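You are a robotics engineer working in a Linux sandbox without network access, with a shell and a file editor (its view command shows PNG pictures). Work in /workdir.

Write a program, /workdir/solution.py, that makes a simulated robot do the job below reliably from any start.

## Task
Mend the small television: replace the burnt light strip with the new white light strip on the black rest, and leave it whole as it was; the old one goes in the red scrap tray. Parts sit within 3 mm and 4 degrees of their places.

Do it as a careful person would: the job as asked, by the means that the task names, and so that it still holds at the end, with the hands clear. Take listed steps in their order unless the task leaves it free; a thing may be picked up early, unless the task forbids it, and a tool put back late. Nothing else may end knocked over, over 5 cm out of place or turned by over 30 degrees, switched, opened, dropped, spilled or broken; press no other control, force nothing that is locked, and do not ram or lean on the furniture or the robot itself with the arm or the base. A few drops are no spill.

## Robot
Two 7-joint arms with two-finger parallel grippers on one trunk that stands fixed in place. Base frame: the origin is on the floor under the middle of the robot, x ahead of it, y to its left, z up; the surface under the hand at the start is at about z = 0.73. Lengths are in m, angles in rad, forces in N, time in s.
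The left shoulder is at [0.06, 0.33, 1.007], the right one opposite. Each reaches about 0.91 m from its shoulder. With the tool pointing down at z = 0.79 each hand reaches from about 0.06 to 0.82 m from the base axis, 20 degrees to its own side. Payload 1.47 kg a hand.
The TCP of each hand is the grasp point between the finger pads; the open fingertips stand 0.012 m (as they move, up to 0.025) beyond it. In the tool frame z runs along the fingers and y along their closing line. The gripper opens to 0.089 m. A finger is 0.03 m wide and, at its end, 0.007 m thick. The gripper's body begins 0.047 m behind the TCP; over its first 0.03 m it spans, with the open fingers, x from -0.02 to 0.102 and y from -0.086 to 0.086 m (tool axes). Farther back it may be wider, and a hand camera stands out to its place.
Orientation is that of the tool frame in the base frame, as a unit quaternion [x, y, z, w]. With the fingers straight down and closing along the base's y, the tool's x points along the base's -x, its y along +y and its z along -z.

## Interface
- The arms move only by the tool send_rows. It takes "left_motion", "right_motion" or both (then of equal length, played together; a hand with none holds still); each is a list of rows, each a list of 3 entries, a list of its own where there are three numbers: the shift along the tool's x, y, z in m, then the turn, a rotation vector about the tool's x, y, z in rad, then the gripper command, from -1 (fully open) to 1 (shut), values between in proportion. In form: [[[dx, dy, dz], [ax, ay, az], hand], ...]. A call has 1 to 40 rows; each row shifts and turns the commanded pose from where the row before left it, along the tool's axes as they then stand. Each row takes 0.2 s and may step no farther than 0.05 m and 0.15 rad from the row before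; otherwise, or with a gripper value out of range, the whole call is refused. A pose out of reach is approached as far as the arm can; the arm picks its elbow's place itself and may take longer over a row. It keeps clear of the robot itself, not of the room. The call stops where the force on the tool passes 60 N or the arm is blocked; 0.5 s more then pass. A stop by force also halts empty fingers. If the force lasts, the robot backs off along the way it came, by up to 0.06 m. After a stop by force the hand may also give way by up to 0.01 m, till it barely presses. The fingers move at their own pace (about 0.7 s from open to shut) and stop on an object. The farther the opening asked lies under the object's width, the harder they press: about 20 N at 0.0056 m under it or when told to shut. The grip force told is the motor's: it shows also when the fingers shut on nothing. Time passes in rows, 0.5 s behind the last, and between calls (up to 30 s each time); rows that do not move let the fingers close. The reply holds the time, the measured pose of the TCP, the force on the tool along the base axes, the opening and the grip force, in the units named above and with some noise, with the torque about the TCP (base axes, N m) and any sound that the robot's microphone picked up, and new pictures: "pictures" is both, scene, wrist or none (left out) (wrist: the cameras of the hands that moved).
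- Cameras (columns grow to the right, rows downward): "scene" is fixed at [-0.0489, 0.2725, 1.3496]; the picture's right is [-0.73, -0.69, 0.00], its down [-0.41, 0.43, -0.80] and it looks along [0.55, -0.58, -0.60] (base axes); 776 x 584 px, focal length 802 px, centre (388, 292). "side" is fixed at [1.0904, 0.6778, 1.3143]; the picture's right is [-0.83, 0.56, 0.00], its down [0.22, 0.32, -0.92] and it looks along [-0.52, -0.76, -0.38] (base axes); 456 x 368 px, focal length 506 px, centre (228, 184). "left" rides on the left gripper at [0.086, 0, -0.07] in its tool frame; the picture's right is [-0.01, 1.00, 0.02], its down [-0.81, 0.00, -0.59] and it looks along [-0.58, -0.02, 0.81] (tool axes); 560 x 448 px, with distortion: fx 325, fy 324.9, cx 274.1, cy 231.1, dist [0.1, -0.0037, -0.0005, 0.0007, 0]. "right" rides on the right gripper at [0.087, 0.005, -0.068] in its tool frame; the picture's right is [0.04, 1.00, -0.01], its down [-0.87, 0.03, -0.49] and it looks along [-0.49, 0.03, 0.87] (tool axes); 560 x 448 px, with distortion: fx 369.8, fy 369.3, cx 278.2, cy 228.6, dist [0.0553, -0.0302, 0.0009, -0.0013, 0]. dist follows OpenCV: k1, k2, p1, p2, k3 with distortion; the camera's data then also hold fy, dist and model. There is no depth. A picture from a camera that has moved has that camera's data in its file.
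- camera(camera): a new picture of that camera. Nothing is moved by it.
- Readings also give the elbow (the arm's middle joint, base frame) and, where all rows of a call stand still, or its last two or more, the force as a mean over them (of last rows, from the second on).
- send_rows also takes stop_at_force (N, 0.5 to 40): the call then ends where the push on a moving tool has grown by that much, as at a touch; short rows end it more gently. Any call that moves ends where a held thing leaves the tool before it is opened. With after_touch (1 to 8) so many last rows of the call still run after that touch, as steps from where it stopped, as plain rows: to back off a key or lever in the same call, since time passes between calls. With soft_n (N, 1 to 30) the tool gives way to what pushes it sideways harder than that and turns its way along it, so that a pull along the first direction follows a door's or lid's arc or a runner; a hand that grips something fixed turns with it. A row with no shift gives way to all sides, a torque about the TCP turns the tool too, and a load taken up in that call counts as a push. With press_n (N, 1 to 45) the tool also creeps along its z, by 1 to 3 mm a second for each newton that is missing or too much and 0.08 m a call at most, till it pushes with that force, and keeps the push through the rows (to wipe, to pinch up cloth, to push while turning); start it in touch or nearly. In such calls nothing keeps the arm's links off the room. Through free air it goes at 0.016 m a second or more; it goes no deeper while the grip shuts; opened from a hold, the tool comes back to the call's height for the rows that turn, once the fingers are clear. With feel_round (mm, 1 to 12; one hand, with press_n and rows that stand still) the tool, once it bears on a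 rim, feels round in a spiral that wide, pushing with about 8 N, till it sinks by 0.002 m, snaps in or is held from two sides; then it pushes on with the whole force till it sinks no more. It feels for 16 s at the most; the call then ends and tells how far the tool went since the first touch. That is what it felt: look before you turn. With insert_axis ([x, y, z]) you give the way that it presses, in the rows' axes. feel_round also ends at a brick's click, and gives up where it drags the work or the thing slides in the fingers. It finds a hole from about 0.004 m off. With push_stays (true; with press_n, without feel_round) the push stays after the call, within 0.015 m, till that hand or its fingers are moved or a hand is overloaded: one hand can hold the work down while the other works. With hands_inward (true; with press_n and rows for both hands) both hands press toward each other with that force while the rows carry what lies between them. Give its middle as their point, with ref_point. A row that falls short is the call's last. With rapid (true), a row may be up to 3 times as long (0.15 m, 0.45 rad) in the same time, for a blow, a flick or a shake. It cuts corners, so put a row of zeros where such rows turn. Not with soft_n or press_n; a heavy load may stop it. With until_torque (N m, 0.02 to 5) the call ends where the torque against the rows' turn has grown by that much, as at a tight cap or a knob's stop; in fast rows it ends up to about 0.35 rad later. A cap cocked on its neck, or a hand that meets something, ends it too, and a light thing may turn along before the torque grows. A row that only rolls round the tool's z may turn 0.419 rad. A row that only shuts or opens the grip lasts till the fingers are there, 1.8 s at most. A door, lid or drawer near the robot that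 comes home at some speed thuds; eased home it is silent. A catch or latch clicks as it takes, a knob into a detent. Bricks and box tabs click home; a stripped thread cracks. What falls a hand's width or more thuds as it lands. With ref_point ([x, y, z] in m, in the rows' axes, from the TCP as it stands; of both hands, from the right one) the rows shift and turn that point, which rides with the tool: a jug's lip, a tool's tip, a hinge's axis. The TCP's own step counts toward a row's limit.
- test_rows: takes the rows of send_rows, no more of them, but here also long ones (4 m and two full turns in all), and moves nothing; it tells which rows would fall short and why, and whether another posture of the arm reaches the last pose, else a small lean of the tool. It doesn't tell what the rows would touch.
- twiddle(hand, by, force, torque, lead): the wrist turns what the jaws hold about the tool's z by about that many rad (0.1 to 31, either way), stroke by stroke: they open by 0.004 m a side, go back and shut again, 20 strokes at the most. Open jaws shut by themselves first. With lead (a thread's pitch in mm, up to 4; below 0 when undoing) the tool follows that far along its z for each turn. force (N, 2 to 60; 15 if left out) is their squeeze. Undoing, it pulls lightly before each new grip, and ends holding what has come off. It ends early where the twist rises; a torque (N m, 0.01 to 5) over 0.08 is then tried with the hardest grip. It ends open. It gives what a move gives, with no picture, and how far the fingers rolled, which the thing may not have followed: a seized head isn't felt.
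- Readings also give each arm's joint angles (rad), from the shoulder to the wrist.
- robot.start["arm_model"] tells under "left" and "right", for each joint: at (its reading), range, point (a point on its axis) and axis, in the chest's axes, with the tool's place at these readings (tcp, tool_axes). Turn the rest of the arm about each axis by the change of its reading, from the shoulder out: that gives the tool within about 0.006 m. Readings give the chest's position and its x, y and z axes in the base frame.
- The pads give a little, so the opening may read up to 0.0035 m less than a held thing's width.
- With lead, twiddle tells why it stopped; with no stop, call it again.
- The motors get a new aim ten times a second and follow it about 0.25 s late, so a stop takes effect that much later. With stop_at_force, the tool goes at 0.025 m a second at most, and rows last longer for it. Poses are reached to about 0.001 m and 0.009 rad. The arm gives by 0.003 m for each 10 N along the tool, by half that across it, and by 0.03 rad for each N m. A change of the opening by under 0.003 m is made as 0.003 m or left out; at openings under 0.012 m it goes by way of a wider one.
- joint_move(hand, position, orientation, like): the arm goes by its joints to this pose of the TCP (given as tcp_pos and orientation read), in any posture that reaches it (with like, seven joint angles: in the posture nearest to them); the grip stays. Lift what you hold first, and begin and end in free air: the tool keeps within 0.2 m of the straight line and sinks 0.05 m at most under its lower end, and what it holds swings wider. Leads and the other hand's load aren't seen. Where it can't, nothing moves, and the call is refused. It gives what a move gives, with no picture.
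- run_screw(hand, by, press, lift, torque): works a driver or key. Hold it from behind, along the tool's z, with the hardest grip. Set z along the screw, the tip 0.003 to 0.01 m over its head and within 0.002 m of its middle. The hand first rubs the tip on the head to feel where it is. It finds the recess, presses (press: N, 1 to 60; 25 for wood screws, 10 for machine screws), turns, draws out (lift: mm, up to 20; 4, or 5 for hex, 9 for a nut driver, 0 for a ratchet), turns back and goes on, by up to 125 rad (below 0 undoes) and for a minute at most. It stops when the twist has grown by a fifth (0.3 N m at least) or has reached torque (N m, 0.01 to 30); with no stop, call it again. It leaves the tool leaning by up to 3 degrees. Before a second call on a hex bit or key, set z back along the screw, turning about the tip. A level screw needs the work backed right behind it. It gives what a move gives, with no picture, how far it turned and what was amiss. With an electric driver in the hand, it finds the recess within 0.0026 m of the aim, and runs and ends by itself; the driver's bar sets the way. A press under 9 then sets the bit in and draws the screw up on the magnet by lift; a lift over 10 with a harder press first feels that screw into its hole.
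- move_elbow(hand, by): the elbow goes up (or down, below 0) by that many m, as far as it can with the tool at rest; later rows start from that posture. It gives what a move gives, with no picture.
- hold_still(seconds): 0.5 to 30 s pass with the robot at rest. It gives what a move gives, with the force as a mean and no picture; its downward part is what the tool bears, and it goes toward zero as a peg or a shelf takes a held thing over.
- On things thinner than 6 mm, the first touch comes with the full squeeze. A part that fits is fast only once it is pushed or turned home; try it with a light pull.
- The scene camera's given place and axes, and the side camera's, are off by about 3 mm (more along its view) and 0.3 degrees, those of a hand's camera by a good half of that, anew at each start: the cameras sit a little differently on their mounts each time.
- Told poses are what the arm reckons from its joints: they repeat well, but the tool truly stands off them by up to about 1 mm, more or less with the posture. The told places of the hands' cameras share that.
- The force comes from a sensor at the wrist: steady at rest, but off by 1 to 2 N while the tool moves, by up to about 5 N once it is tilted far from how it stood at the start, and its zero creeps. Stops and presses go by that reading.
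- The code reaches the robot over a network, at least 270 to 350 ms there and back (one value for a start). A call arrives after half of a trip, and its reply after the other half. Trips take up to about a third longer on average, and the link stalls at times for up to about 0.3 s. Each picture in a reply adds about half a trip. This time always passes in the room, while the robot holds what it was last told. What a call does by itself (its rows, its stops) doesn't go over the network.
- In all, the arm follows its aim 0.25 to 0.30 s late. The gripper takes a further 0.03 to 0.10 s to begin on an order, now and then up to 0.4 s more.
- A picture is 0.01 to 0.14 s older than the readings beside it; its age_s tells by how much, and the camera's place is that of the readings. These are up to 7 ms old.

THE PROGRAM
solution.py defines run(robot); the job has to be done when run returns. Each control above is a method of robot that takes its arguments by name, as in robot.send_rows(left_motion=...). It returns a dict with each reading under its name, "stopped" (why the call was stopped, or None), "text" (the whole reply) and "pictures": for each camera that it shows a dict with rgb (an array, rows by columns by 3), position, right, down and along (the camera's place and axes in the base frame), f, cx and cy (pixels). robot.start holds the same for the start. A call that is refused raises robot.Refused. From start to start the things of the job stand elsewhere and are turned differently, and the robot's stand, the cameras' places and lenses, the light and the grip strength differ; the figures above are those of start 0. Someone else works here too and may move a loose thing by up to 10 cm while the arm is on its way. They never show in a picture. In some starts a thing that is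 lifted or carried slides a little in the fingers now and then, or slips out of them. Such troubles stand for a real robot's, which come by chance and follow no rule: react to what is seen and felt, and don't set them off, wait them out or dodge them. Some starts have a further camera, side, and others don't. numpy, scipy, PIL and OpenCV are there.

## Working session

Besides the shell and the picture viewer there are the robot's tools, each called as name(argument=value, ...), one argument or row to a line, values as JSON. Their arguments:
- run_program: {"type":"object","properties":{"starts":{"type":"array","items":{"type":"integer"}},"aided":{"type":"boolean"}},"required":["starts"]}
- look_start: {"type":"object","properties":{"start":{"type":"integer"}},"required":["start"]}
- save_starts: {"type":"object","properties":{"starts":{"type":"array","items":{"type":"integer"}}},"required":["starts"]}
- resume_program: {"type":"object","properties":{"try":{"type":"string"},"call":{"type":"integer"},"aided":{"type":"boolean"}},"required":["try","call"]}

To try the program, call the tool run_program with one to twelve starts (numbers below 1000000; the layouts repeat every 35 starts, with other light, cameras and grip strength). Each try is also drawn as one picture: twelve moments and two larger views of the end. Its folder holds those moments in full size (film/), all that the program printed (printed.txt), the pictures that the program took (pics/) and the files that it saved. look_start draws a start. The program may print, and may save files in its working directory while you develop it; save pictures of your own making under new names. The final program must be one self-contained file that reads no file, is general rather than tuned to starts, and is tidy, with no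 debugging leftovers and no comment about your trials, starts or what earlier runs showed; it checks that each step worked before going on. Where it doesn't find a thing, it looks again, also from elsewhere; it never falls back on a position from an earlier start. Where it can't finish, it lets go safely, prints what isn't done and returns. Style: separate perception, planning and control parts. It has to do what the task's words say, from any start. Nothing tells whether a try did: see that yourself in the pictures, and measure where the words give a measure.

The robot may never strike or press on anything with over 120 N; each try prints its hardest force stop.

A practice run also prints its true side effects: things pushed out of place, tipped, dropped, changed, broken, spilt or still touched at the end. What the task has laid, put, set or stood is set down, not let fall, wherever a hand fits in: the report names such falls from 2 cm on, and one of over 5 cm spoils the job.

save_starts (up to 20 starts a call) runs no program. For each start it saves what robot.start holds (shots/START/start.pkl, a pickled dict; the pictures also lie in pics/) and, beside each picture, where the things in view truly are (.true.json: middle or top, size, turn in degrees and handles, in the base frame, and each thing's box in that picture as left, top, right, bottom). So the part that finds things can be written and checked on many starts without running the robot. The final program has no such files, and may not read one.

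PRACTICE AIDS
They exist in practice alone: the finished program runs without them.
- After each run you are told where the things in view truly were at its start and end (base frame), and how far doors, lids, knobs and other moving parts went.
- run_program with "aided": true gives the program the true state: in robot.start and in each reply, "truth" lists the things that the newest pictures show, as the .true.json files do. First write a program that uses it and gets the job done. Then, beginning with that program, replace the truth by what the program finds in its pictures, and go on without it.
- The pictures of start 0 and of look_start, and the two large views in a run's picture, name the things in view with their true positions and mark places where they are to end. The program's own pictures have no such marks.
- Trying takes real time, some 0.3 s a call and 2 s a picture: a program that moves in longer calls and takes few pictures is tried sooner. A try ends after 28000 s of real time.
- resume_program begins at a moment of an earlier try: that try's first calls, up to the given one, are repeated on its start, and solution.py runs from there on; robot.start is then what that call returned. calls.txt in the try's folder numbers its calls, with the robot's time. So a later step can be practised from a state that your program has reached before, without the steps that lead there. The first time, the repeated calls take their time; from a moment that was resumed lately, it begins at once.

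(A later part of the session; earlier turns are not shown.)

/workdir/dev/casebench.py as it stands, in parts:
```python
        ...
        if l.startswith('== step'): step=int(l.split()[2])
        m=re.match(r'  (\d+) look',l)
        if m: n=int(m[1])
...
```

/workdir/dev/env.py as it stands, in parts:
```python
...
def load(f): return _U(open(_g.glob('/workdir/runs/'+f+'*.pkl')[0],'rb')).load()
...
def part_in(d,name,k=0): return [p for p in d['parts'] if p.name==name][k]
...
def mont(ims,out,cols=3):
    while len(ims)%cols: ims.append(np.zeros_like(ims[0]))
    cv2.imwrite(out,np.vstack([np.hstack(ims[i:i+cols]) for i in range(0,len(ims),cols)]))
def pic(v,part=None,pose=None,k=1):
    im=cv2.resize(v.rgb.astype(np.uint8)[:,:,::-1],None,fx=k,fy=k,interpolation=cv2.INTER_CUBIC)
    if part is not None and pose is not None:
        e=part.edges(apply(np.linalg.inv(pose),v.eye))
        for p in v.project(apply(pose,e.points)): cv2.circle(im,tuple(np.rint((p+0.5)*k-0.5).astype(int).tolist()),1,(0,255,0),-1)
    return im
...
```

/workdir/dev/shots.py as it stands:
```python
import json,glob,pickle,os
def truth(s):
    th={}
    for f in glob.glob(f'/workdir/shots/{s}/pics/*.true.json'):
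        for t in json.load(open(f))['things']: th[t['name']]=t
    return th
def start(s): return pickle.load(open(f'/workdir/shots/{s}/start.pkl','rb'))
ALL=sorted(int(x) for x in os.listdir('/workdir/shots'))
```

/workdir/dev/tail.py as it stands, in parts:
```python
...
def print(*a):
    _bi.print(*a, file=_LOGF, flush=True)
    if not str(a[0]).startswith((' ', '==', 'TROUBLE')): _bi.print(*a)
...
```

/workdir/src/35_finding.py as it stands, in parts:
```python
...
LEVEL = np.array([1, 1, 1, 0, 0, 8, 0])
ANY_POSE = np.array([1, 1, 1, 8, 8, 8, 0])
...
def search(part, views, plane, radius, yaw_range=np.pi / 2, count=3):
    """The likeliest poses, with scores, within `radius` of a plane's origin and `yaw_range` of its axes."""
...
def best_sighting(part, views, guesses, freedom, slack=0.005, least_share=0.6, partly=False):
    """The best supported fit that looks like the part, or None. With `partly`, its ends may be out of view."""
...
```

```bash
cd /workdir && grep -B16 -A22 -m1 TROUBLE runs/040_start29/log.txt | cut -c1-170; echo; grep -B8 -A40 -m1 TROUBLE runs/040_start30/log.txt | cut -c1-170; python - <<'E'
exec(open('/workdir/dev/env.py').read())
import os
ims=[]
for r,lo,k in (('040_start29',43,3),('040_start30',42,3),('040_start18',185,3)):
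    fs=[f for f in sorted(os.listdir('runs/'+r)) if f[0]=='v' and int(f[1:4])>lo][:k]; print(fs)
    for f in fs: ims.append(pic(load(r+'/'+f[:4])['view']))
mont(ims,'/tmp/m.png')
E
```

```text
  36 look left
     saw screen [0.6306 0.0119 0.7831] [ 4.5 -0.  -0.3] size 0.9564 n96 0.77 moved [-0.5  1.4 -0.1] ERR [-0.4  1.8  0.3] 0.5
  37 send_ l2 t90 p[0.5572, 0.0057, 0.8201] F[-0.1, 0.1, 0.4] w0.0348 q3=0.12 q7=-0.87 
  38 send_ l17 t94 p[0.5573, 0.0065, 0.7997] F[-0.3, 0.0, 0.2] w0.0348 q3=0.12 q7=-0.86 ['touch']
  39 send_ l1 t95 p[0.5573, 0.0063, 0.8007] F[-0.2, -0.1, 0.0] w0.0348 q3=0.12 q7=-0.86 
  40 send_ l2 t97 p[0.5573, 0.0062, 0.8006] F[-0.09, -0.1, -0.05] w0.0132 q3=0.12 q7=-0.86 
  41 send_ l5 t98 p[0.5568, 0.0058, 0.8038] F[-0.08, 0.08, -1.94] w0.0132 q3=0.11 q7=-0.85 
  42 send_ l5 t100 p[0.5564, 0.0057, 0.8075] F[-0.3, 0.07, 0.16] w0.0000 q3=0.11 q7=-0.85 ['stopped in row 5 (left hand): the held thing left the tool; the commanded pose
  43 send_ l5 t102 p[0.5574, 0.0064, 0.8098] F[-0.11, 0.04, -0.16] w0.0000 q3=0.11 q7=-0.85 
  44 send_ l5 t104 p[0.5565, 0.0064, 0.8137] F[-0.14, 0.05, 0.0] w0.0000 q3=0.11 q7=-0.85 
  45 send_ l5 t106 p[0.5564, 0.0062, 0.8165] F[-0.15, 0.12, -0.08] w0.0000 q3=0.12 q7=-0.85 
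  46 send_ l5 t108 p[0.5563, 0.0063, 0.8195] F[0.0, 0.1, -0.01] w0.0000 q3=0.12 q7=-0.85 
  47 send_ l5 t109 p[0.5562, 0.0064, 0.8222] F[0.04, 0.08, -0.27] w0.0000 q3=0.12 q7=-0.85 
  48 send_ l5 t111 p[0.557, 0.0068, 0.8252] F[-0.18, 0.0, -0.04] w0.0000 q3=0.12 q7=-0.85 
  49 send_ l2 t113 p[0.557, 0.0069, 0.8251] F[-0.18, -0.03, -0.03] w0.0348 q3=0.12 q7=-0.85 
  50 send_ l3 t114 p[0.5567, 0.0062, 0.8857] F[-0.1, 0.0, 0.2] w0.0348 q3=0.13 q7=-0.86 
TROUBLE take off the screen -> the screen isn't between the fingers
Couldn't take off the screen: the screen isn't between the fingers.
  51 joint l t116 p[0.3597, 0.3222, 1.063] F[-0.3, 0.0, -0.1] w0.0348 q3=-0.01 q7=-1.56 
  52 send_ r7 t119 p[0.3588, -0.3392, 1.0628] F[-0.3, 0.2, -0.1] w0.0348 q3=-0.27 q7=1.74 
== step 2 take off the screen: call 52 t119 cpu 24
  53 joint l t126 p[0.5571, 0.0058, 0.8847] F[0.2, 0.1, 0.2] w0.0348 q3=0.02 q7=-0.89 
  54 look left
     MISSED screen [0.631  0.0129 0.8042] [4.4 4.7 3.3] size 0.9564 n63 0.15 moved [ 0.5  1.  -4.8] ERR [ 0.1  3.8 21.4] 0.4
     MISSED screen [ 0.6339 -0.0225  0.8006] [4.3 2.2 5.5] size 0.9564 n72 0.47 moved [ 1.2 -7.  -8.5] ERR [  2.4 -31.2  17.8] 0.3
  55 joint l t131 p[0.5124, 0.0283, 1.067] F[-0.1, 0.2, 0.0] w0.0348 q3=0.04 q7=1.14 
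  56 look left
     saw screen [0.6278 0.0205 0.8123] [ 4.5  0.3 -0.6] size 0.9564 n94 0.52 moved [ 5.6 -0.8  3.3] ERR [-4.1 10.4 29.4] 0.5
  57 send_ l3 t134 p[0.5271, 0.0345, 0.9973] F[-0.2, -0.2, -0.1] w0.0348 q3=0.02 q7=1.29 
  58 look left
     saw screen [0.5976 0.0475 0.8118] [-85.    6.2  -1.7] size 0.9564 n97 0.64 moved [-12.5  26.   -0.5] ERR [-34.7  36.   29.1] -89.0
  59 joint l t138 p[0.5909, 0.1219, 0.8814] F[-0.5, 0.2, 0.1] w0.0348 q3=0.05 q7=0.36 
  60 look left
     MISSED screen [0.5955 0.0442 0.8101] [-85.4   5.4  -1.8] size 0.9564 n58 0.36 moved [-2.1 -3.3 -1.8] ERR [-36.9  32.9  27.3] -89.4
     MISSED screen [0.608  0.055  0.8047] [-86.1   4.3   0.5] size 0.9564 n73 0.38 moved [-11.3  -2.   -7.2] ERR [-23.8  44.   21.9] 89.9
  61 joint l t142 p[0.6141, 0.171, 1.0941] F[-0.3, 0.0, 0.0] w0.0348 q3=0.04 q7=-1.68 
  62 look left
     saw screen [0.629  0.0207 0.7904] [ 3.6 -1.9 -4.1] size 0.9564 n121 0.69 moved [ 50.5  42.5 -21.5] ERR [-3.4  9.7  7.5] -0.4
  63 send_ l8 t150 p[0.5985, 0.3964, 0.9409] F[0.1, -0.2, 0.2] w0.0348 q3=-0.10 q7=-2.29 

  36 send_ r5 t102 p[0.6548, -0.1762, 0.8266] F[1.59, -0.25, -2.46] w0.0139 q3=0.00 q7=-1.12 
  37 send_ r5 t104 p[0.656, -0.1758, 0.8307] F[0.03, 0.0, -2.2] w0.0139 q3=0.00 q7=-1.13 
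  38 send_ r5 t106 p[0.6557, -0.1759, 0.8328] F[0.09, 0.03, -2.1] w0.0139 q3=0.00 q7=-1.12 
  39 send_ r5 t108 p[0.6554, -0.1761, 0.8363] F[0.11, 0.0, -2.24] w0.0139 q3=0.00 q7=-1.12 
  40 send_ r5 t110 p[0.6555, -0.1769, 0.8404] F[0.13, -0.01, -2.14] w0.0139 q3=0.00 q7=-1.12 
  41 send_ r17 t112 p[0.6393, -0.2277, 0.8607] F[0.3, 0.0, -0.1] w0.0000 q3=-0.11 q7=-0.70 ['stopped in row 9 (right hand): the held thing left the tool; the commanded po
  42 send_ r2 t114 p[0.6393, -0.2276, 0.8609] F[0.29, 0.05, -0.07] w0.0360 q3=-0.11 q7=-0.70 
  43 send_ r3 t115 p[0.6387, -0.2277, 0.9202] F[0.2, -0.2, -0.2] w0.0360 q3=-0.12 q7=-0.67 
TROUBLE take off the screen -> the screen isn't between the fingers
Couldn't take off the screen: the screen isn't between the fingers.
  44 send_ l1 t116 p[0.7579, 0.0836, 0.8781] F[-1.3, -0.1, 0.9] w0.0000 q3=0.06 q7=-0.21 
  45 joint l t119 p[0.3587, 0.3611, 1.075] F[0.1, 0.0, 0.2] w0.0000 q3=-0.01 q7=0.00 
  46 joint r t121 p[0.3586, -0.299, 1.0753] F[0.0, 0.1, 0.0] w0.0360 q3=0.00 q7=-0.00 
== step 2 take off the screen: call 46 t121 cpu 32
  47 joint r t124 p[0.6124, -0.1805, 1.0015] F[2.3, -0.7, -0.2] w0.0360 q3=0.04 q7=0.81 
  48 look right
     MISSED diffuser [ 0.7339 -0.1769  0.7854] [-17.5   0.2   0.1] size 1.0111 n67 0.69 moved [-2.  -0.3 -0.6] ERR [-1.   1.2 -0.2] -0.5
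     MISSED diffuser [ 0.7339 -0.1768  0.7853] [-17.5   0.2   0.1] size 1.0111 n65 0.67 moved [ 1.6 -0.3 -0.7] ERR [-1.1  1.2 -0.2] -0.5
  49 joint r t151 p[0.6401, -0.2277, 0.8946] F[-0.2, -0.2, 0.0] w0.0360 q3=-0.01 q7=-0.65 
  50 look right
     MISSED screen [ 0.7093 -0.27    0.8152] [-44.6   0.3  -0.7] size 1.0111 n25 0.26 moved [-0.2 -1.4 -0.1] ERR [ -6.7 -44.2   0.5] -12.6
     saw screen [ 0.7025 -0.2357  0.7932] [-30.9   0.7  -3.4] size 1.0111 n83 0.71 moved [ -0.9   9.8 -22.1] ERR [-13.8 -10.5 -21.5] 1.1
  51 send_ r3 t157 p[0.6242, -0.2146, 0.8726] F[-0.4, -0.3, -0.1] w0.0360 q3=0.04 q7=-0.87 
  52 look right
     saw screen [ 0.7101 -0.2403  0.7954] [-32.3  -0.2  -4. ] size 1.0111 n48 0.97 moved [ 7.6 -4.6  2.2] ERR [ -6.5 -15.1 -19.2] -0.3
  53 send_ r2 t158 p[0.6335, -0.2171, 0.8346] F[-0.2, -0.2, 0.3] w0.0360 q3=0.03 q7=-0.85 
  54 send_ r17 t160 p[0.633, -0.2171, 0.8292] F[-0.4, 0.1, 0.9] w0.0360 q3=0.03 q7=-0.85 ['touch']
TROUBLE take off the screen -> something keeps the fingers from the screen
Couldn't take off the screen: something keeps the fingers from the screen.
  55 send_ r2 t162 p[0.6325, -0.2174, 0.8803] F[-0.4, -0.2, -0.2] w0.0360 q3=0.03 q7=-0.84 
  56 joint r t164 p[0.3586, -0.2995, 1.0759] F[-0.5, 0.0, -0.2] w0.0360 q3=-0.02 q7=-1.56 
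== step 2 take off the screen: call 56 t164 cpu 61
  57 joint r t167 p[0.6817, -0.1499, 1.0505] F[-0.2, -0.4, -0.3] w0.0360 q3=0.06 q7=-2.45 
  58 look right
     saw diffuser [ 0.7354 -0.1771  0.7855] [-17.5   0.2  -0.1] size 1.0111 n64 0.94 moved [-0.5 -0.5 -0.5] ERR [ 0.4  0.9 -0.1] -0.5
  59 joint r t189 p[0.6333, -0.2174, 0.8807] F[-0.3, 0.0, 0.0] w0.0360 q3=-0.02 q7=-0.86 
  60 send_ r1 t190 p[0.6332, -0.2174, 0.8762] F[-0.2, -0.1, -0.1] w0.0360 q3=-0.02 q7=-0.86 
  61 look right
     saw screen [ 0.7136 -0.2297  0.8091] [-31.8  -2.8  -0.1] size 1.0111 n89 0.94 moved [ 3.6 10.6 13.7] ERR [-3.  -3.3 -5.5] 0.2
  62 send_ r1 t197 p[0.6359, -0.2077, 0.8919] F[-0.1, 0.1, 0.1] w0.0360 q3=0.01 q7=-0.92 
  63 look right
     saw screen [ 0.7154 -0.2268  0.8126] [-31.8  -2.7   0.5] size 1.0111 n92 0.99 moved [1.8 2.9 3.5] ERR [-1.1 -0.3 -2. ] 0.2
  64 send_ r2 t199 p[0.6385, -0.2065, 0.8531] F[0.0, 0.0, 0.3] w0.0360 q3=0.02 q7=-0.94 
  65 send_ r17 t203 p[0.6373, -0.2061, 0.833] F[0.1, 0.4, 1.3] w0.0360 q3=0.03 q7=-0.95 ['touch']
  66 send_ r1 t204 p[0.6368, -0.2063, 0.8338] F[-0.2, 0.1, 0.3] w0.0360 q3=0.03 q7=-0.94 
  67 send_ r2 t206 p[0.6369, -0.2062, 0.8342] F[-0.1, -0.03, 0.47] w0.0139 q3=0.03 q7=-0.94 
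  68 send_ r5 t208 p[0.6363, -0.2053, 0.8367] F[-0.23, -0.08, -1.47] w0.0139 q3=0.02 q7=-0.93 
  69 send_ r5 t210 p[0.6371, -0.2061, 0.8398] F[-0.13, -0.04, -1.63] w0.0139 q3=0.02 q7=-0.93 
  70 send_ r5 t211 p[0.6367, -0.2058, 0.8424] F[-0.21, 0.14, -1.94] w0.0139 q3=0.02 q7=-0.93 
['v054.pkl', 'v056.pkl', 'v058.pkl']
['v048.pkl', 'v050.pkl', 'v052.pkl']
['v186.pkl', 'v188.pkl', 'v190.pkl']
```

View /tmp/m.png

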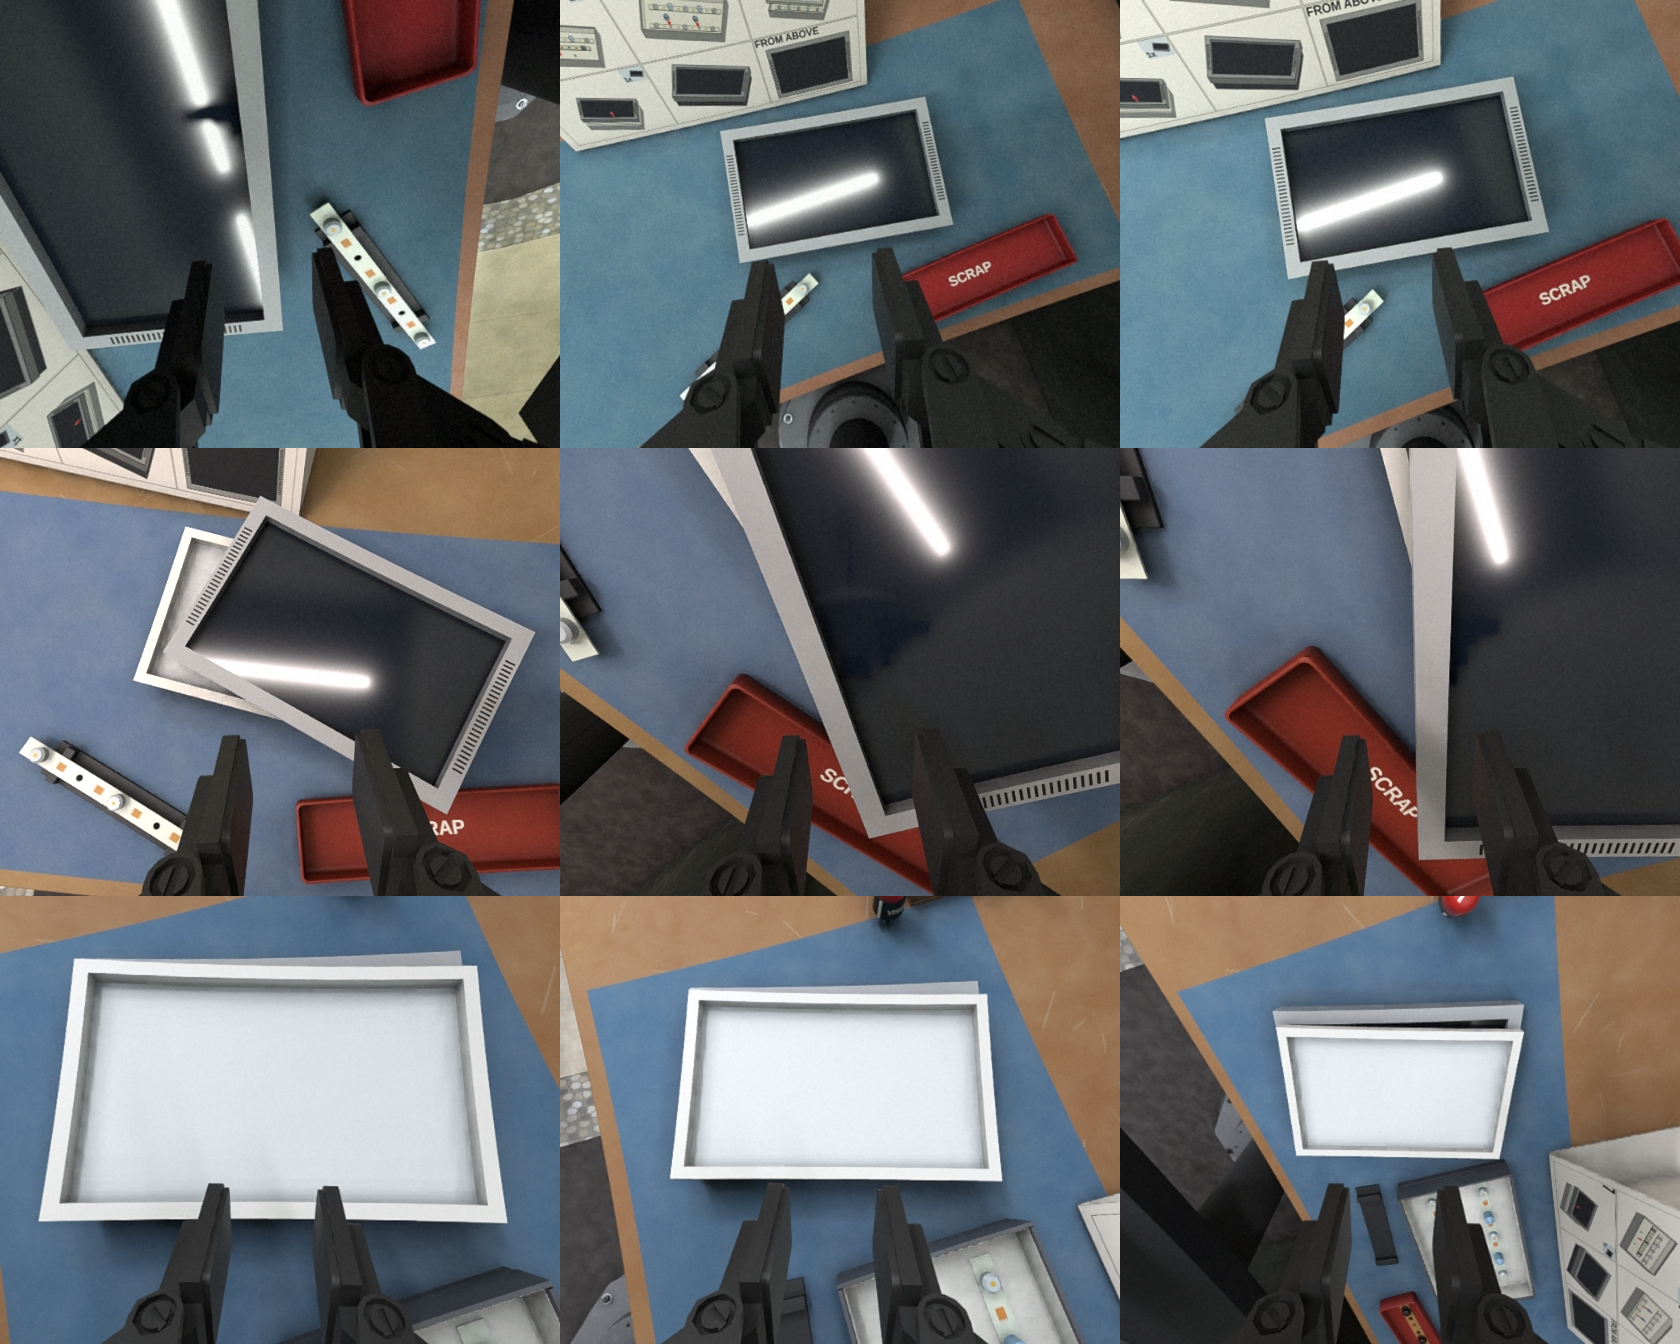

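```bash
cd /workdir; head -22 runs/040_start31/log.txt | cut -c1-170; grep -m1 -A22 "step 8" runs/040_start31/log.txt | cut -c1-170; grep -m1 -A36 "step 11" runs/040_start27/log.txt | cut -c1-170; python - <<'E'
exec(open('/workdir/dev/env.py').read())
print(shots.truth(31)['silver-framed screen'],shots.truth(31)['white light strip'],shots.truth(31)['black rest'])
E
```

```text
== step 0 find the television: call 0 t0 cpu 0
     saw screen [0.567  0.0922 0.79  ] [10.3  0.   0. ] size 0.9144 n181 1.00 moved [ 1.3  1.5 -0. ] 
     saw screen [0.5657 0.0843 0.79  ] [10.4 -0.  -0. ] size 0.9105 n124 0.92 moved [ 0.  -1.4 -0. ] 
     saw screen [0.5678 0.0877 0.79  ] [10.4  0.  -0. ] size 0.9138 n226 0.98 moved [ 2.1 -2.9  0. ] 
     MISSED screen [0.5757 0.0853 0.79  ] [10.3 -0.   0. ] size 0.8910 n133 0.48 moved [-0.  -5.4 -0. ] 
  1 joint l t9 p[0.569, 0.1124, 1.0708] F[0.3, 0.3, 0.1] w0.0888 q3=-0.01 q7=-2.40 
  2 look left
  3 send_ l6 t11 p[0.4418, 0.1126, 1.1979] F[-0.1, 0.0, -0.2] w0.0888 q3=0.03 q7=-2.27 
  4 look left
     saw screen [0.5699 0.0873 0.79  ] [10.4  0.  -0. ] size 0.9184 n204 1.00 moved [ 1.6 -1.2  0. ] ERR [0.9 1.3 3.7] 0.4
     saw screen [0.571  0.0923 0.79  ] [10.6  0.   0. ] size 0.8868 n140 0.88 moved [-2.2  3.  -0. ] ERR [2.  6.3 3.7] 0.6
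     saw screen [0.5694 0.0872 0.7928] [10.3 -0.  -0. ] size 0.9119 n310 0.85 moved [ 0.4  0.  -3.1] ERR [0.4 1.2 6.7] 0.3
  5 look scene
== step 1 find the new strip and the scrap tray: call 5 t11 cpu 8
     saw new strip [0.3955 0.1157 0.7412] [ 2.9 -1.4  3. ] size 0.9119 n316 0.72 moved [ 0.2 -0.6 -9.8] ERR [ 1.6  0.5 -0.2] -0.1
     saw scrap tray [ 0.4456 -0.1665  0.7572] [ 7.2 -0.  -0. ] size 0.9067 n145 0.84 moved [ 0.7 -2.  -0. ] ERR [-1.4  1.5  7.2] 0.2
== step 2 take off the screen: call 5 t11 cpu 12
  6 send_ r2 t22 p[0.4516, -0.0992, 1.0076] F[0.06, -0.03, -0.12] w0.0000 q3=0.05 q7=-2.62 
  7 joint r t25 p[0.5799, -0.0987, 0.8793] F[0.6, -0.1, 0.2] w0.0000 q3=0.06 q7=-2.59 
  8 joint r t27 p[0.3595, 0.1533, 0.8793] F[-0.2, -0.2, 0.1] w0.0000 q3=0.04 q7=-2.59 
  9 send_ r1 t29 p[0.3585, 0.1535, 0.8506] F[-0.1, 0.0, 0.1] w0.0000 q3=0.04 q7=-2.51 
  10 send_ l2 t32 p[0.4417, 0.1121, 1.1979] F[0.04, -0.27, 0.22] w0.0339 q3=0.03 q7=-2.27 
== step 8 fit the new strip: call 119 t264 cpu 31
  120 send_ r7 t268 p[0.4357, 0.0381, 0.965] F[-0.1, -0.1, 0.0] w0.0285 q3=0.18 q7=1.18 
  121 look right
     saw case [0.5672 0.086  0.7691] [10.3 -0.  -0. ] size 0.9119 n138 1.00 moved [-1.6  0.4  2.5] ERR [-2.8 -1.   3.8] 0.3
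  122 joint r t271 p[0.3964, 0.1138, 0.8831] F[-0.3, 0.1, 0.0] w0.0285 q3=0.02 q7=2.39 
  123 send_ r2 t272 p[0.3966, 0.1138, 0.8277] F[0.0, 0.3, 0.1] w0.0285 q3=0.02 q7=2.38 
  124 look right
     saw new strip [0.3936 0.1145 0.7428] [ 3.  -1.6  3.6] size 0.9119 n136 1.00 moved [-1.9 -1.2  1.6] ERR [-0.3 -0.6  1.4] 0.0
  125 send_ r2 t274 p[0.3943, 0.1127, 0.7864] F[-0.2, 0.1, 0.1] w0.0285 q3=0.02 q7=2.37 
  126 send_ r12 t278 p[0.3941, 0.1127, 0.7687] F[-0.1, 0.1, -0.1] w0.0285 q3=0.03 q7=2.35 
  127 send_ r2 t280 p[0.3952, 0.1134, 0.7711] F[0.03, -0.07, 3.09] w0.0000 q3=0.03 q7=2.35 
  128 send_ r2 t282 p[0.3942, 0.1137, 0.7711] F[0.46, -0.19, 4.18] w0.0280 q3=0.03 q7=2.37 
  129 send_ r3 t283 p[0.3936, 0.1126, 0.8287] F[-0.3, 0.2, -0.3] w0.0280 q3=0.02 q7=2.38 
TROUBLE fit the new strip -> the new strip isn't between the fingers
Couldn't fit the new strip: the new strip isn't between the fingers.
  130 send_ l9 t286 p[0.3598, 0.3236, 1.0773] F[0.0, -0.4, 0.0] w0.0269 q3=0.00 q7=-1.57 
  131 send_ r2 t287 p[0.3929, 0.113, 0.8831] F[0.0, 0.1, -0.3] w0.0280 q3=0.02 q7=2.39 
  132 joint r t291 p[0.3597, -0.3368, 1.0775] F[-0.1, 0.0, 0.2] w0.0280 q3=-0.00 q7=0.00 
== step 8 fit the new strip: call 132 t291 cpu 32
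  133 joint r t294 p[0.4343, 0.0388, 0.9677] F[-0.1, 0.3, 0.0] w0.0280 q3=0.06 q7=1.20 
  134 look right
     saw case [0.567  0.0862 0.769 ] [10.3  0.  -0. ] size 0.9119 n138 1.00 moved [-0.2  0.2 -0.1] ERR [-3.  -0.8  3.7] 0.3
  135 joint r t297 p[0.3929, 0.115, 0.8819] F[-0.3, 0.2, 0.0] w0.0280 q3=0.04 q7=2.46 
== step 11 put back the diffuser: call 175 t368 cpu 32
  176 send_ l2 t370 p[0.7274, 0.1067, 0.8768] F[-0.1, 0.2, 0.1] w0.0276 q3=0.19 q7=-0.99 
  177 send_ l2 t371 p[0.7274, 0.1067, 0.8767] F[-0.22, -0.04, -0.37] w0.0309 q3=0.19 q7=-0.99 
  178 joint l t373 p[0.5746, 0.4147, 0.8769] F[-0.2, -0.1, -0.4] w0.0309 q3=0.01 q7=-1.53 
  179 send_ l1 t375 p[0.575, 0.4149, 0.8567] F[-0.2, -0.1, -0.4] w0.0309 q3=0.01 q7=-1.53 
  180 joint r t378 p[0.6939, -0.1295, 0.9798] F[0.7, -0.9, -0.6] w0.0000 q3=-0.00 q7=-1.94 
  181 look right
     saw case [0.6842 0.1391 0.7692] [11.6  0.  -0. ] size 0.9836 n197 0.84 moved [ 2.2 -3.5 -0.7] ERR [ 1.2 -3.9 -1.5] -0.4
  182 look left
     saw diffuser [0.6471 0.4293 0.7789] [11.6 -0.3 -0.1] size 0.9836 n134 1.00 moved [-0.2 -0.2  0.1] ERR [ 0.  -1.7  0.6] -0.4
  183 send_ l2 t381 p[0.575, 0.4147, 0.8133] F[0.0, 0.1, -0.3] w0.0309 q3=0.01 q7=-1.53 
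  184 send_ l16 t385 p[0.5748, 0.4145, 0.7935] F[-0.4, 0.1, 0.2] w0.0309 q3=0.01 q7=-1.52 ['touch']
  185 send_ l1 t386 p[0.5748, 0.4144, 0.7942] F[-0.4, 0.1, -0.4] w0.0309 q3=0.01 q7=-1.52 
  186 send_ l2 t388 p[0.5748, 0.4144, 0.7942] F[-0.43, 0.09, -0.24] w0.0087 q3=0.01 q7=-1.52 
  187 send_ l16 t392 p[0.6111, 0.1237, 0.8284] F[-0.1, 0.2, -1.9] w0.0087 q3=0.14 q7=-0.95 
  188 look right
     saw diffuser [0.6848 0.1378 0.8091] [11.4 -0.6 -0.6] size 0.9836 n135 1.00 moved [ 0.8 -1.1 -2.2] ERR [ 0.7 -2.3 -2.3] -0.6
  189 send_ l3 t394 p[0.61, 0.1252, 0.8107] F[-0.3, 0.2, -2.3] w0.0087 q3=0.14 q7=-0.94 
  190 look right
     saw diffuser [0.6842 0.1393 0.793 ] [11.5 -0.1  0.2] size 0.9836 n134 1.00 moved [0.2 0.  0.7] ERR [ 1.2 -2.6 -2.3] -0.5
  191 send_ l1 t396 p[0.6102, 0.1251, 0.8073] F[-0.2, -0.2, -2.7] w0.0087 q3=0.14 q7=-0.94 
  192 look right
     saw diffuser [0.6836 0.1388 0.7925] [12.  -1.1  1. ] size 0.9836 n127 0.91 moved [-0.8 -0.3  2.6] ERR [ 0.4 -2.1  1.1] -0.0
  193 send_ l2 t398 p[0.6101, 0.1261, 0.8022] F[0.1, -0.1, -2.4] w0.0087 q3=0.14 q7=-0.94 
  194 send_ l10 t400 p[0.6102, 0.1266, 0.7993] F[0.0, 0.1, -0.8] w0.0087 q3=0.14 q7=-0.94 ['touch']
     short diffuser 5.0
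  195 send_ l2 t401 p[0.6102, 0.1265, 0.8028] F[0.0, 0.1, -2.6] w0.0087 q3=0.14 q7=-0.94 
  196 send_ l1 t402 p[0.6118, 0.1264, 0.8064] F[-0.1, 0.0, -2.3] w0.0087 q3=0.14 q7=-0.95 
  197 look right
     saw diffuser [0.6854 0.1388 0.7936] [11.7 -1.   0.7] size 0.9836 n127 0.90 moved [-0.5 -0.6  0.4] ERR [-0.8 -3.1  3.3] 0.7
  198 send_ l1 t404 p[0.6126, 0.1269, 0.8013] F[-0.4, -0.1, -1.7] w0.0087 q3=0.14 q7=-0.95 
  199 look right
     saw diffuser [0.6865 0.1395 0.7913] [11.9 -0.1  0.8] size 0.9836 n136 0.98 moved [0.2 0.2 1.4] ERR [-0.6 -2.4  3.9] 0.9
  200 send_ l1 t406 p[0.6123, 0.1272, 0.8004] F[-0.1, -1.2, 1.3] w0.0087 q3=0.15 q7=-0.96 
  201 send_ l10 t407 p[0.6124, 0.128, 0.7986] F[-0.1, -0.4, 0.5] w0.0087 q3=0.15 q7=-0.96 ['touch']
     short diffuser 7.8
  202 send_ l2 t408 p[0.6124, 0.1275, 0.8021] F[-0.2, -0.3, -2.4] w0.0087 q3=0.15 q7=-0.97 
{'name': 'silver-framed screen', 'centre': [0.569, 0.086, 0.773], 'size': [0.246, 0.155, 0.027], 'yaw': -80.0, 'tilt': 0, 'foot_top_z': [0.76, 0.787], 'box': [-3, 122, 344, 336]} {'name': 'white light strip', 'centre': [0.394, 0.115, 0.744], 'size': [0.204, 0.017, 0.009], 'yaw': 93.0, 'tilt': 4, 'foot_top_z': [0.732, 0.755], 'box': [43, -10, 341, 37]} {'name': 'black rest', 'centre': [0.401, 0.094, 0.736], 'size': [0.164, 0.035, 0.012], 'yaw': -62.0, 'tilt': 0, 'foot_top_z': [0.73, 0.742], 'box': [62, -10, 213, 101]}
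```

```bash
cd /workdir && python - <<'E'
exec(open('/workdir/dev/env.py').read())
import re
ims=[]
for r in ('040_start31','040_start4321','040_start28','040_start15','040_start27','040_start32'):
    L=open('runs/'+r+'/log.txt').read(); L=L[L.index('step 8'):]; L=L[:L.index('new strip [')]; n=int(re.findall(r'(\d+) look',L)[-1])
    ims.append(pic(load(r+'/v%03d'%n)['view']))
for f,nm in (('040_start27/v181','case'),('040_start27/v192','diffuser'),('040_start27/v199','diffuser')):
    d=load(f); p=part_in(d,nm); s=best_sighting(p,[d['view']],[p.pose],LEVEL if nm=='case' else ANY_POSE,0.006); ims.append(pic(d['view'],p,s.pose))
mont(ims,'/tmp/m.png')
E
```

```text
(no output)
```

View /tmp/m.png

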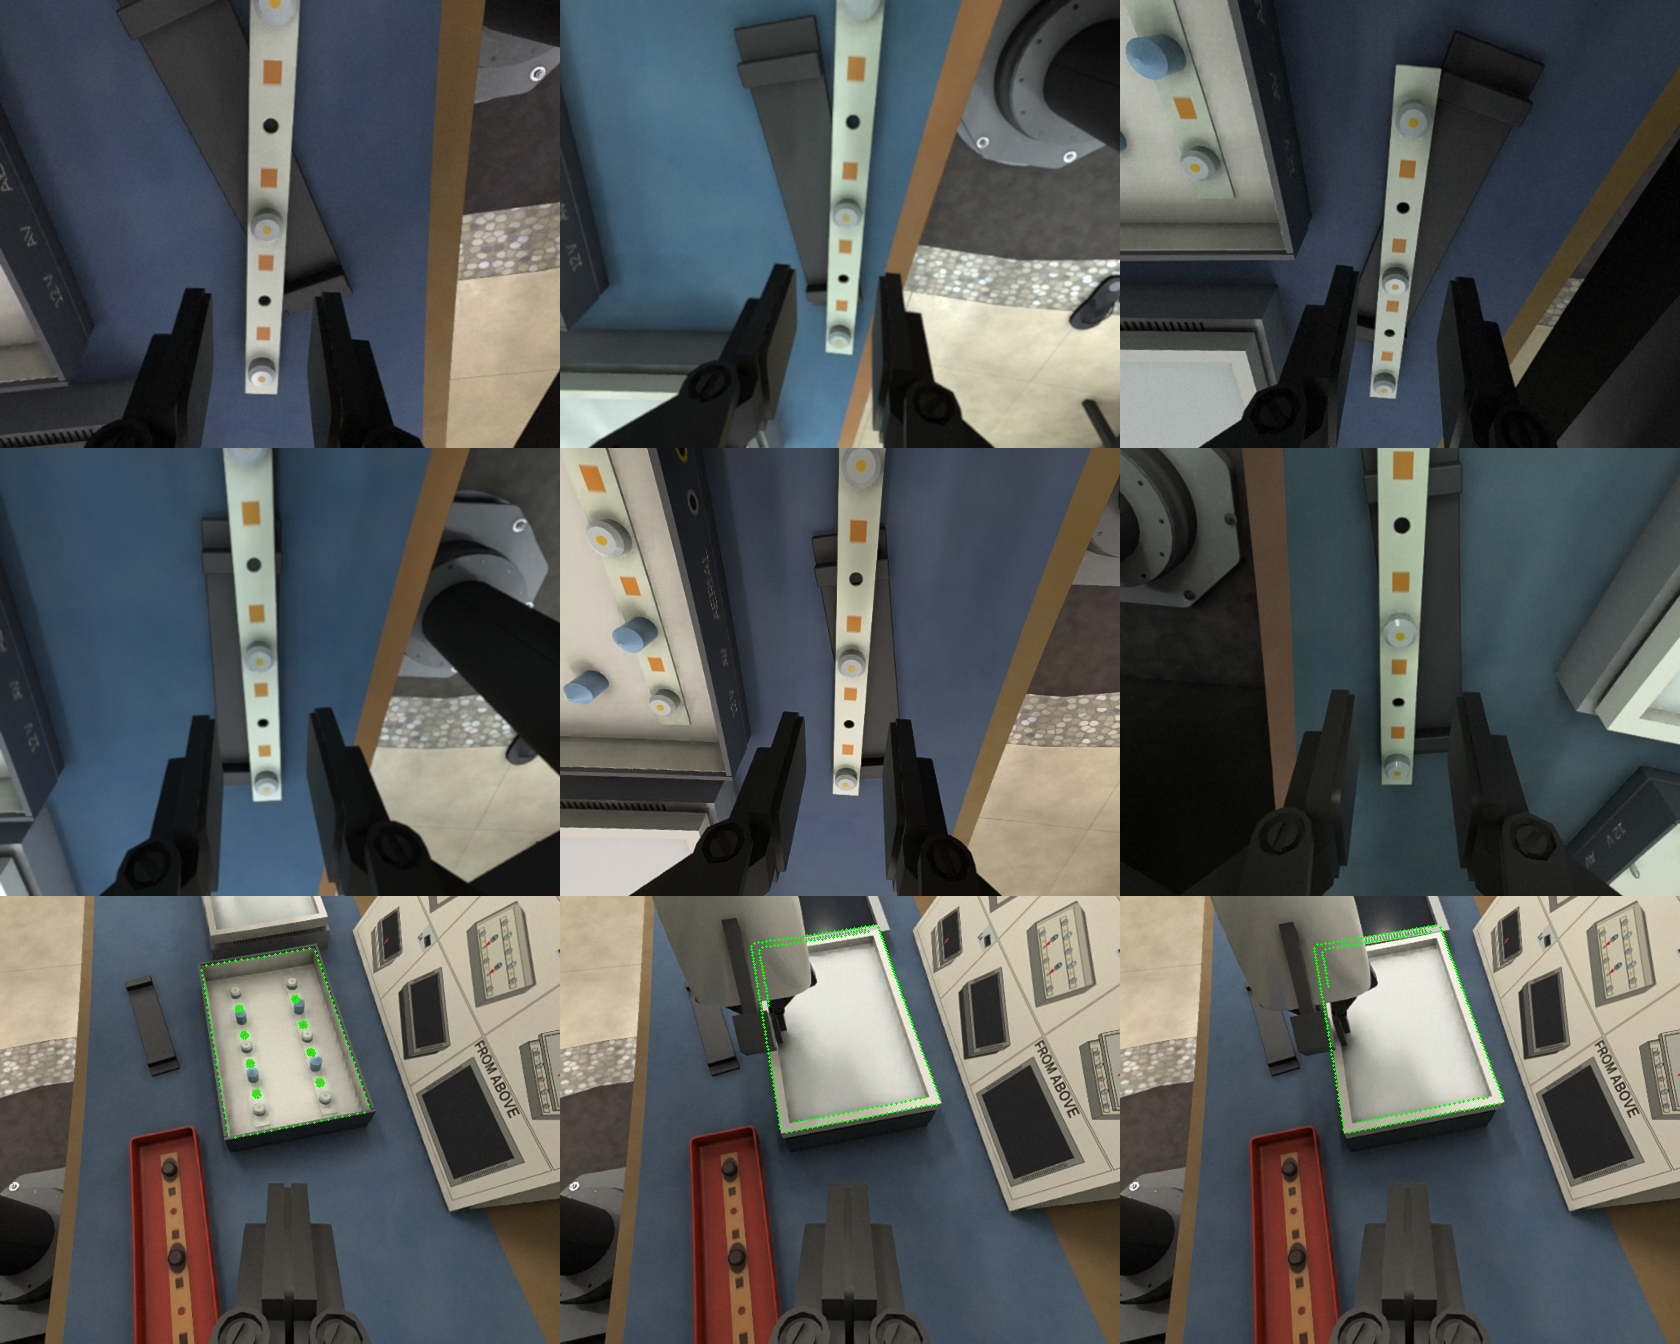

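```bash
cd /workdir && cat > dev/rel.py <<'E'
import re,glob,sys,numpy as np
np.set_printoptions(suppress=True,precision=1,linewidth=170)
for r in sorted(g for a in sys.argv[1:] for g in glob.glob(f'/workdir/runs/{a}_*')):
    step=0; out=''
    for l in open(r+'/log.txt'):
        if l.startswith('== step'): step=int(l.split()[2]); base=None; first=True
        m=re.search(r'saw (\w+) .* (\d\.\d\d) moved .* ERR \[(.*)\] (\S+)',l)
        if m and step in (11,12):
            e=np.array(m[3].split()+[m[4]],float)
            if m[1]==('case' if step==11 else 'diffuser') and base is None: base=e; sb=m[2]
            else: last=e; sl=m[2]
        if step in (11,12) and 'short' in l and first and base is not None:
            first=False; out+='%-24s %s %s %5s | '%(base-last,sb,sl,l.split()[-1])
    print('%-14s'%r.split('/')[-1],out)
E
python dev/rel.py 039 040; python - <<'E'
exec(open('/workdir/dev/env.py').read())
ims=[]
for f,nm in (('040_start27/v181','case'),('040_start27/v190','diffuser'),('040_start27/v199','diffuser')):
    d=load(f); p=part_in(d,nm); s=best_sighting(p,[d['view']],[p.pose],LEVEL if nm=='case' else ANY_POSE,0.006); ims.append(pic(d['view'],p,s.pose,3)[30:810,540:1200])
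mont(ims,'/tmp/m.png')
E
```

```text
039_start11    [ 0.1  0.5 -0.4 -0.1]    0.88 1.00   0.4 | [ 0.3 -1.1  1.   0.2]    1.00 0.95   0.9 | 
039_start12    [ 0.2 -0.5 -0.1  0.8]    0.89 1.00   0.8 | [-0.8  0.1  0.8  0.1]    1.00 0.99   1.4 | 
039_start15    
039_start18    [-0.2 -0.1 -0.3  0.9]    0.95 1.00   1.1 | [ 0.  -0.2  0.4 -0.9]    1.00 1.00   1.3 | 
039_start19    [-0.5 -0.1 -0.8 -0.3]    0.90 1.00   0.7 | [-0.8 -0.3 -0.1 -0.2]    0.98 0.87   1.6 | 
039_start20    [-0.6 -0.1 -0.6 -0.1]    0.95 1.00   0.2 | [-0.4  0.   1.7  0. ]    0.72 0.94   0.5 | 
039_start21    [-0.5 -1.  -0.6 -0.2]    0.93 1.00   0.4 | [ 0.  -0.1  0.3  0.2]    1.00 0.92   1.2 | 
039_start22    [ 0.  -0.1 -1.   0.2]    0.94 1.00   1.3 | [ 0.5 -0.7 -0.5  0. ]    1.00 1.00   2.3 | 
039_start23    [ 2.2 -0.3 -1.5 -0.8]    0.97 0.77   1.0 | [0.  0.  0.9 0. ]        0.82 0.91   1.5 | 
039_start24    [-0.1 -0.9  0.8  0.3]    0.88 0.98  -0.1 | [0.1 0.2 0.7 0. ]        1.00 0.93   1.6 | 
039_start25    [-0.2 -0.9 -1.4  0. ]    0.88 1.00   0.9 | [ 0.2 -1.2  0.4 -0.2]    1.00 0.96   1.0 | 
039_start26    [-0.1 -0.6 -0.2  0.3]    0.92 1.00  -0.5 | [ 0.4  0.6  0.2 -0.2]    1.00 1.00   1.2 | 
040_start15    [-0.2 -2.3  3.2  0.1]    0.82 1.00  -2.8 | [ 0.3 -1.7  0.7  0.2]    1.00 0.95   2.4 | 
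040_start18    [ 0.2 -0.1  0.2  0.1]    0.95 1.00   0.8 | [ 0.1 -0.3  0.9  0.3]    1.00 1.00  -0.1 | 
040_start25    [-1.1  1.2 -1.   0.1]    0.85 0.98   1.5 | [ 0.3 -0.1  1.   0.1]    1.00 0.96   1.0 | 
040_start27    [ 0.8 -1.8 -2.6 -0.4]    0.84 0.91   5.0 | [ 0.2 -1.3  0.9  0.1]    0.84 1.00  -0.0 | [ 0.1 -1.1  0.7  0.8]    1.00 1.00   1.2 | 
040_start28    [-0.2  1.1 -1.4  0.1]    0.95 1.00   0.9 | [ 0.9 -0.6  0.2 -0.1]    1.00 1.00   0.7 | 
040_start29    
040_start30    [-1.   0.3  0.5  0.1]    0.94 1.00  -0.2 | [0.1 0.3 0.  0.3]        0.97 0.98   0.8 | 
040_start31    
040_start32    [ 0.3  1.   0.8 -0.1]    0.95 1.00  -1.0 | [-0.7  1.4  0.7  0.1]    0.97 0.98   1.0 | 
040_start33    [ 0.2  0.1 -1.1  0.1]    1.00 1.00   2.0 | [ 0.7 -1.   0.5  0.1]    1.00 1.00   1.0 | 
040_start34    [ 0.4 -2.1 -0.4  0.3]    0.86 0.94   0.4 | [-0.1 -0.2  0.9  0.2]    1.00 0.84   1.1 | 
040_start4321  [-0.4  0.5 -1.  -0.3]    0.93 1.00   2.6 | [-0.2 -0.1 -0.4  0. ]    1.00 0.86   0.8 | 
```

View /tmp/m.png

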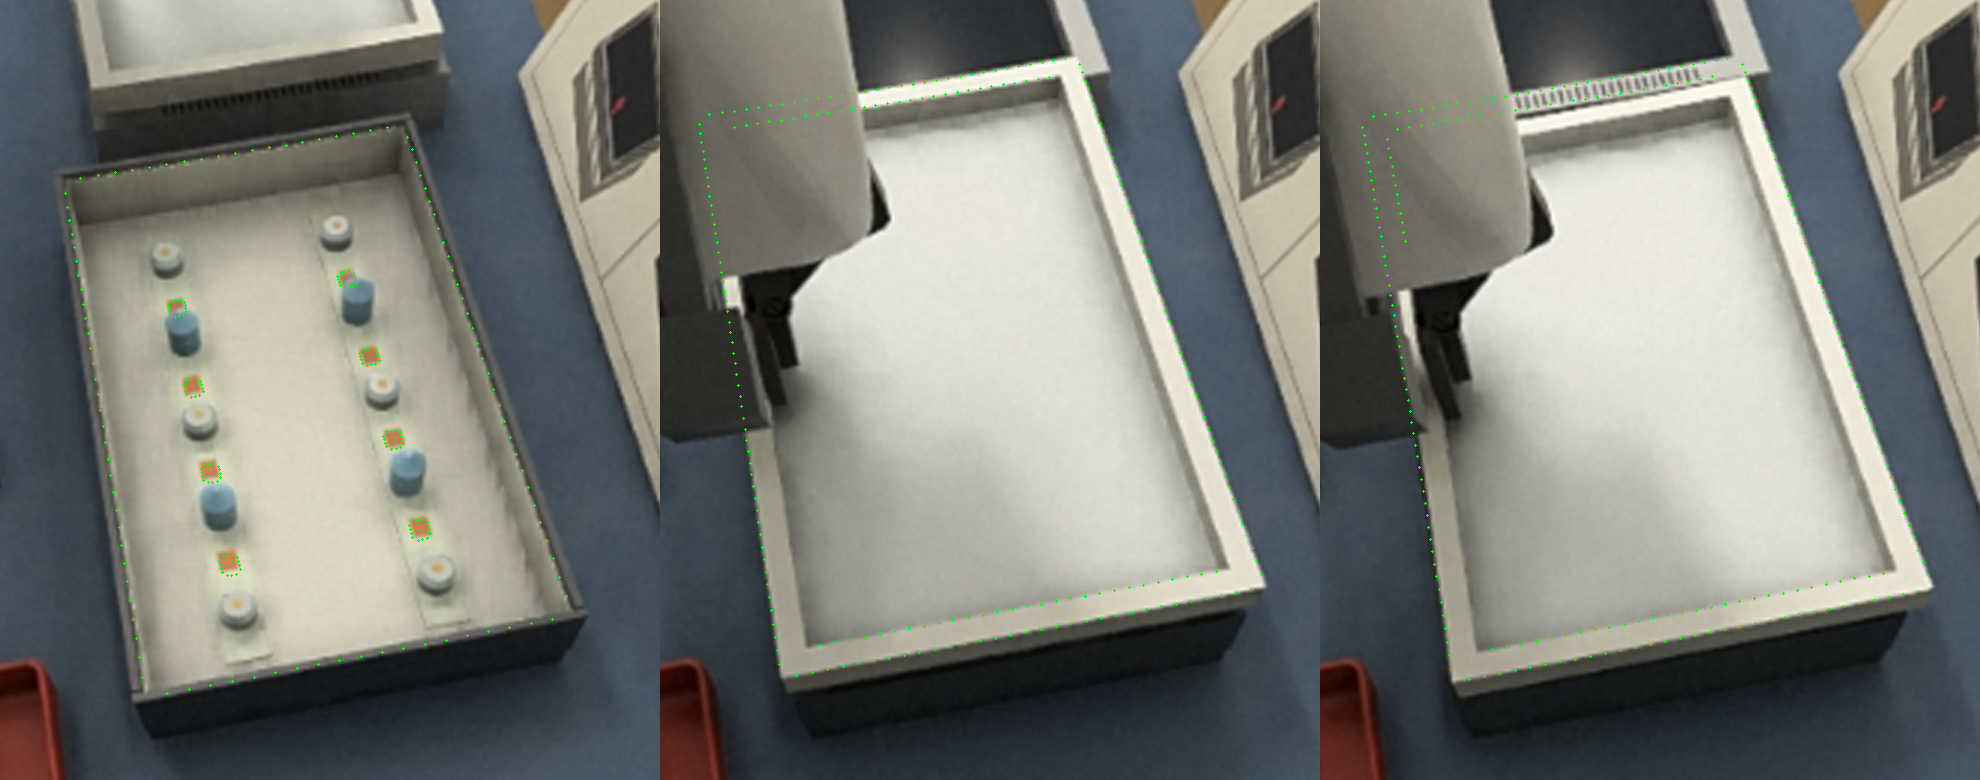

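```bash
cd /workdir && cat > dev/striph.py <<'E'
import re,glob,sys,numpy as np
for r in sorted(g for a in sys.argv[1:] for g in glob.glob(f'/workdir/runs/{a}_*')):
    L=open(r+'/log.txt').read().split('\n'); out=''
    for i,l in enumerate(L[:-4]):
        m=re.search(r'saw (\w+) strip \[(.*?)\] \[(.*?)\].* ERR \[(.*)\]',l)
        if m and re.search(r'send_ .1[0-9] ',L[i+2]) and 'w0.02' in L[i+2]:
            z=float(m[2].split()[2])-float(m[4].split()[2])/1000
            k=i+3+('touch' in L[i+2]); f=lambda s:float(re.search(r'p\[.*?, .*?, (.*?)\]',s)[1])
            out+='%s %.1f->%.1f F%s w%s | '%(m[1][0],1000*(f(L[k-1])-0.025-z),1000*(f(L[k])-0.025-z),re.search(r'F\[.*, (.*?)\]',L[k])[1],re.search(r' w0.0(\d+)',L[k])[1])
    print('%-14s'%r.split('/')[-1],out)
E
python dev/striph.py 037 039 040;  python - <<'E'
exec(open('/workdir/dev/env.py').read())
ims=[pic(load(f)['view'],k=4)[y-200:y+200,x-250:x+250] for f,x,y in (('040_start31/v124',1050,1500),('040_start31/v124',1070,920),('039_start18/v138',790,870))]
mont(ims,'/tmp/m.png')
E
```

```text
037_start10    b 0.6->0.5 F-0.67 w156 | 
037_start11    
037_start12    
037_start13    n -0.4->-0.4 F-0.1 w152 | 
037_start14    b -0.4->-0.4 F0.61 w148 | n 1.0->1.0 F0.92 w148 | 
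037_start15    b 3.6->3.8 F0.3 w145 | n 2.6->2.7 F0.34 w145 | 
037_start16    b 1.0->0.8 F0.19 w150 | n 0.5->0.7 F0.39 w150 | 
037_start17    b 2.7->3.0 F0.12 w147 | n 2.8->2.9 F0.22 w147 | 
037_start5     b 1.8->1.8 F0.16 w155 | 
037_start6     b 1.8->1.9 F0.03 w156 | n 2.5->2.7 F-0.03 w156 | 
037_start8     b 1.1->1.4 F0.24 w141 | n 2.1->2.2 F0.19 w141 | 
037_start9     b 2.4->2.6 F0.03 w157 | 
039_start11    b 1.9->1.7 F0.2 w149 | n 0.4->0.5 F-0.16 w149 | Traceback (most recent call last):
  File "/workdir/dev/striph.py", line 9, in <module>
    out+='%s %.1f->%.1f F%s w%s | '%(m[1][0],1000*(f(L[k-1])-0.025-z),1000*(f(L[k])-0.025-z),re.search(r'F\[.*, (.*?)\]',L[k])[1],re.search(r' w0.0(\d+)',L[k])[1])
                                                                            ~^^^^^^
  File "/workdir/dev/striph.py", line 8, in <lambda>
    k=i+3+('touch' in L[i+2]); f=lambda s:float(re.search(r'p\[.*?, .*?, (.*?)\]',s)[1])
                                                ~~~~~~~~~~~~~~~~~~~~~~~~~~~~~~~~~~~~^^^
TypeError: 'NoneType' object is not subscriptable
```

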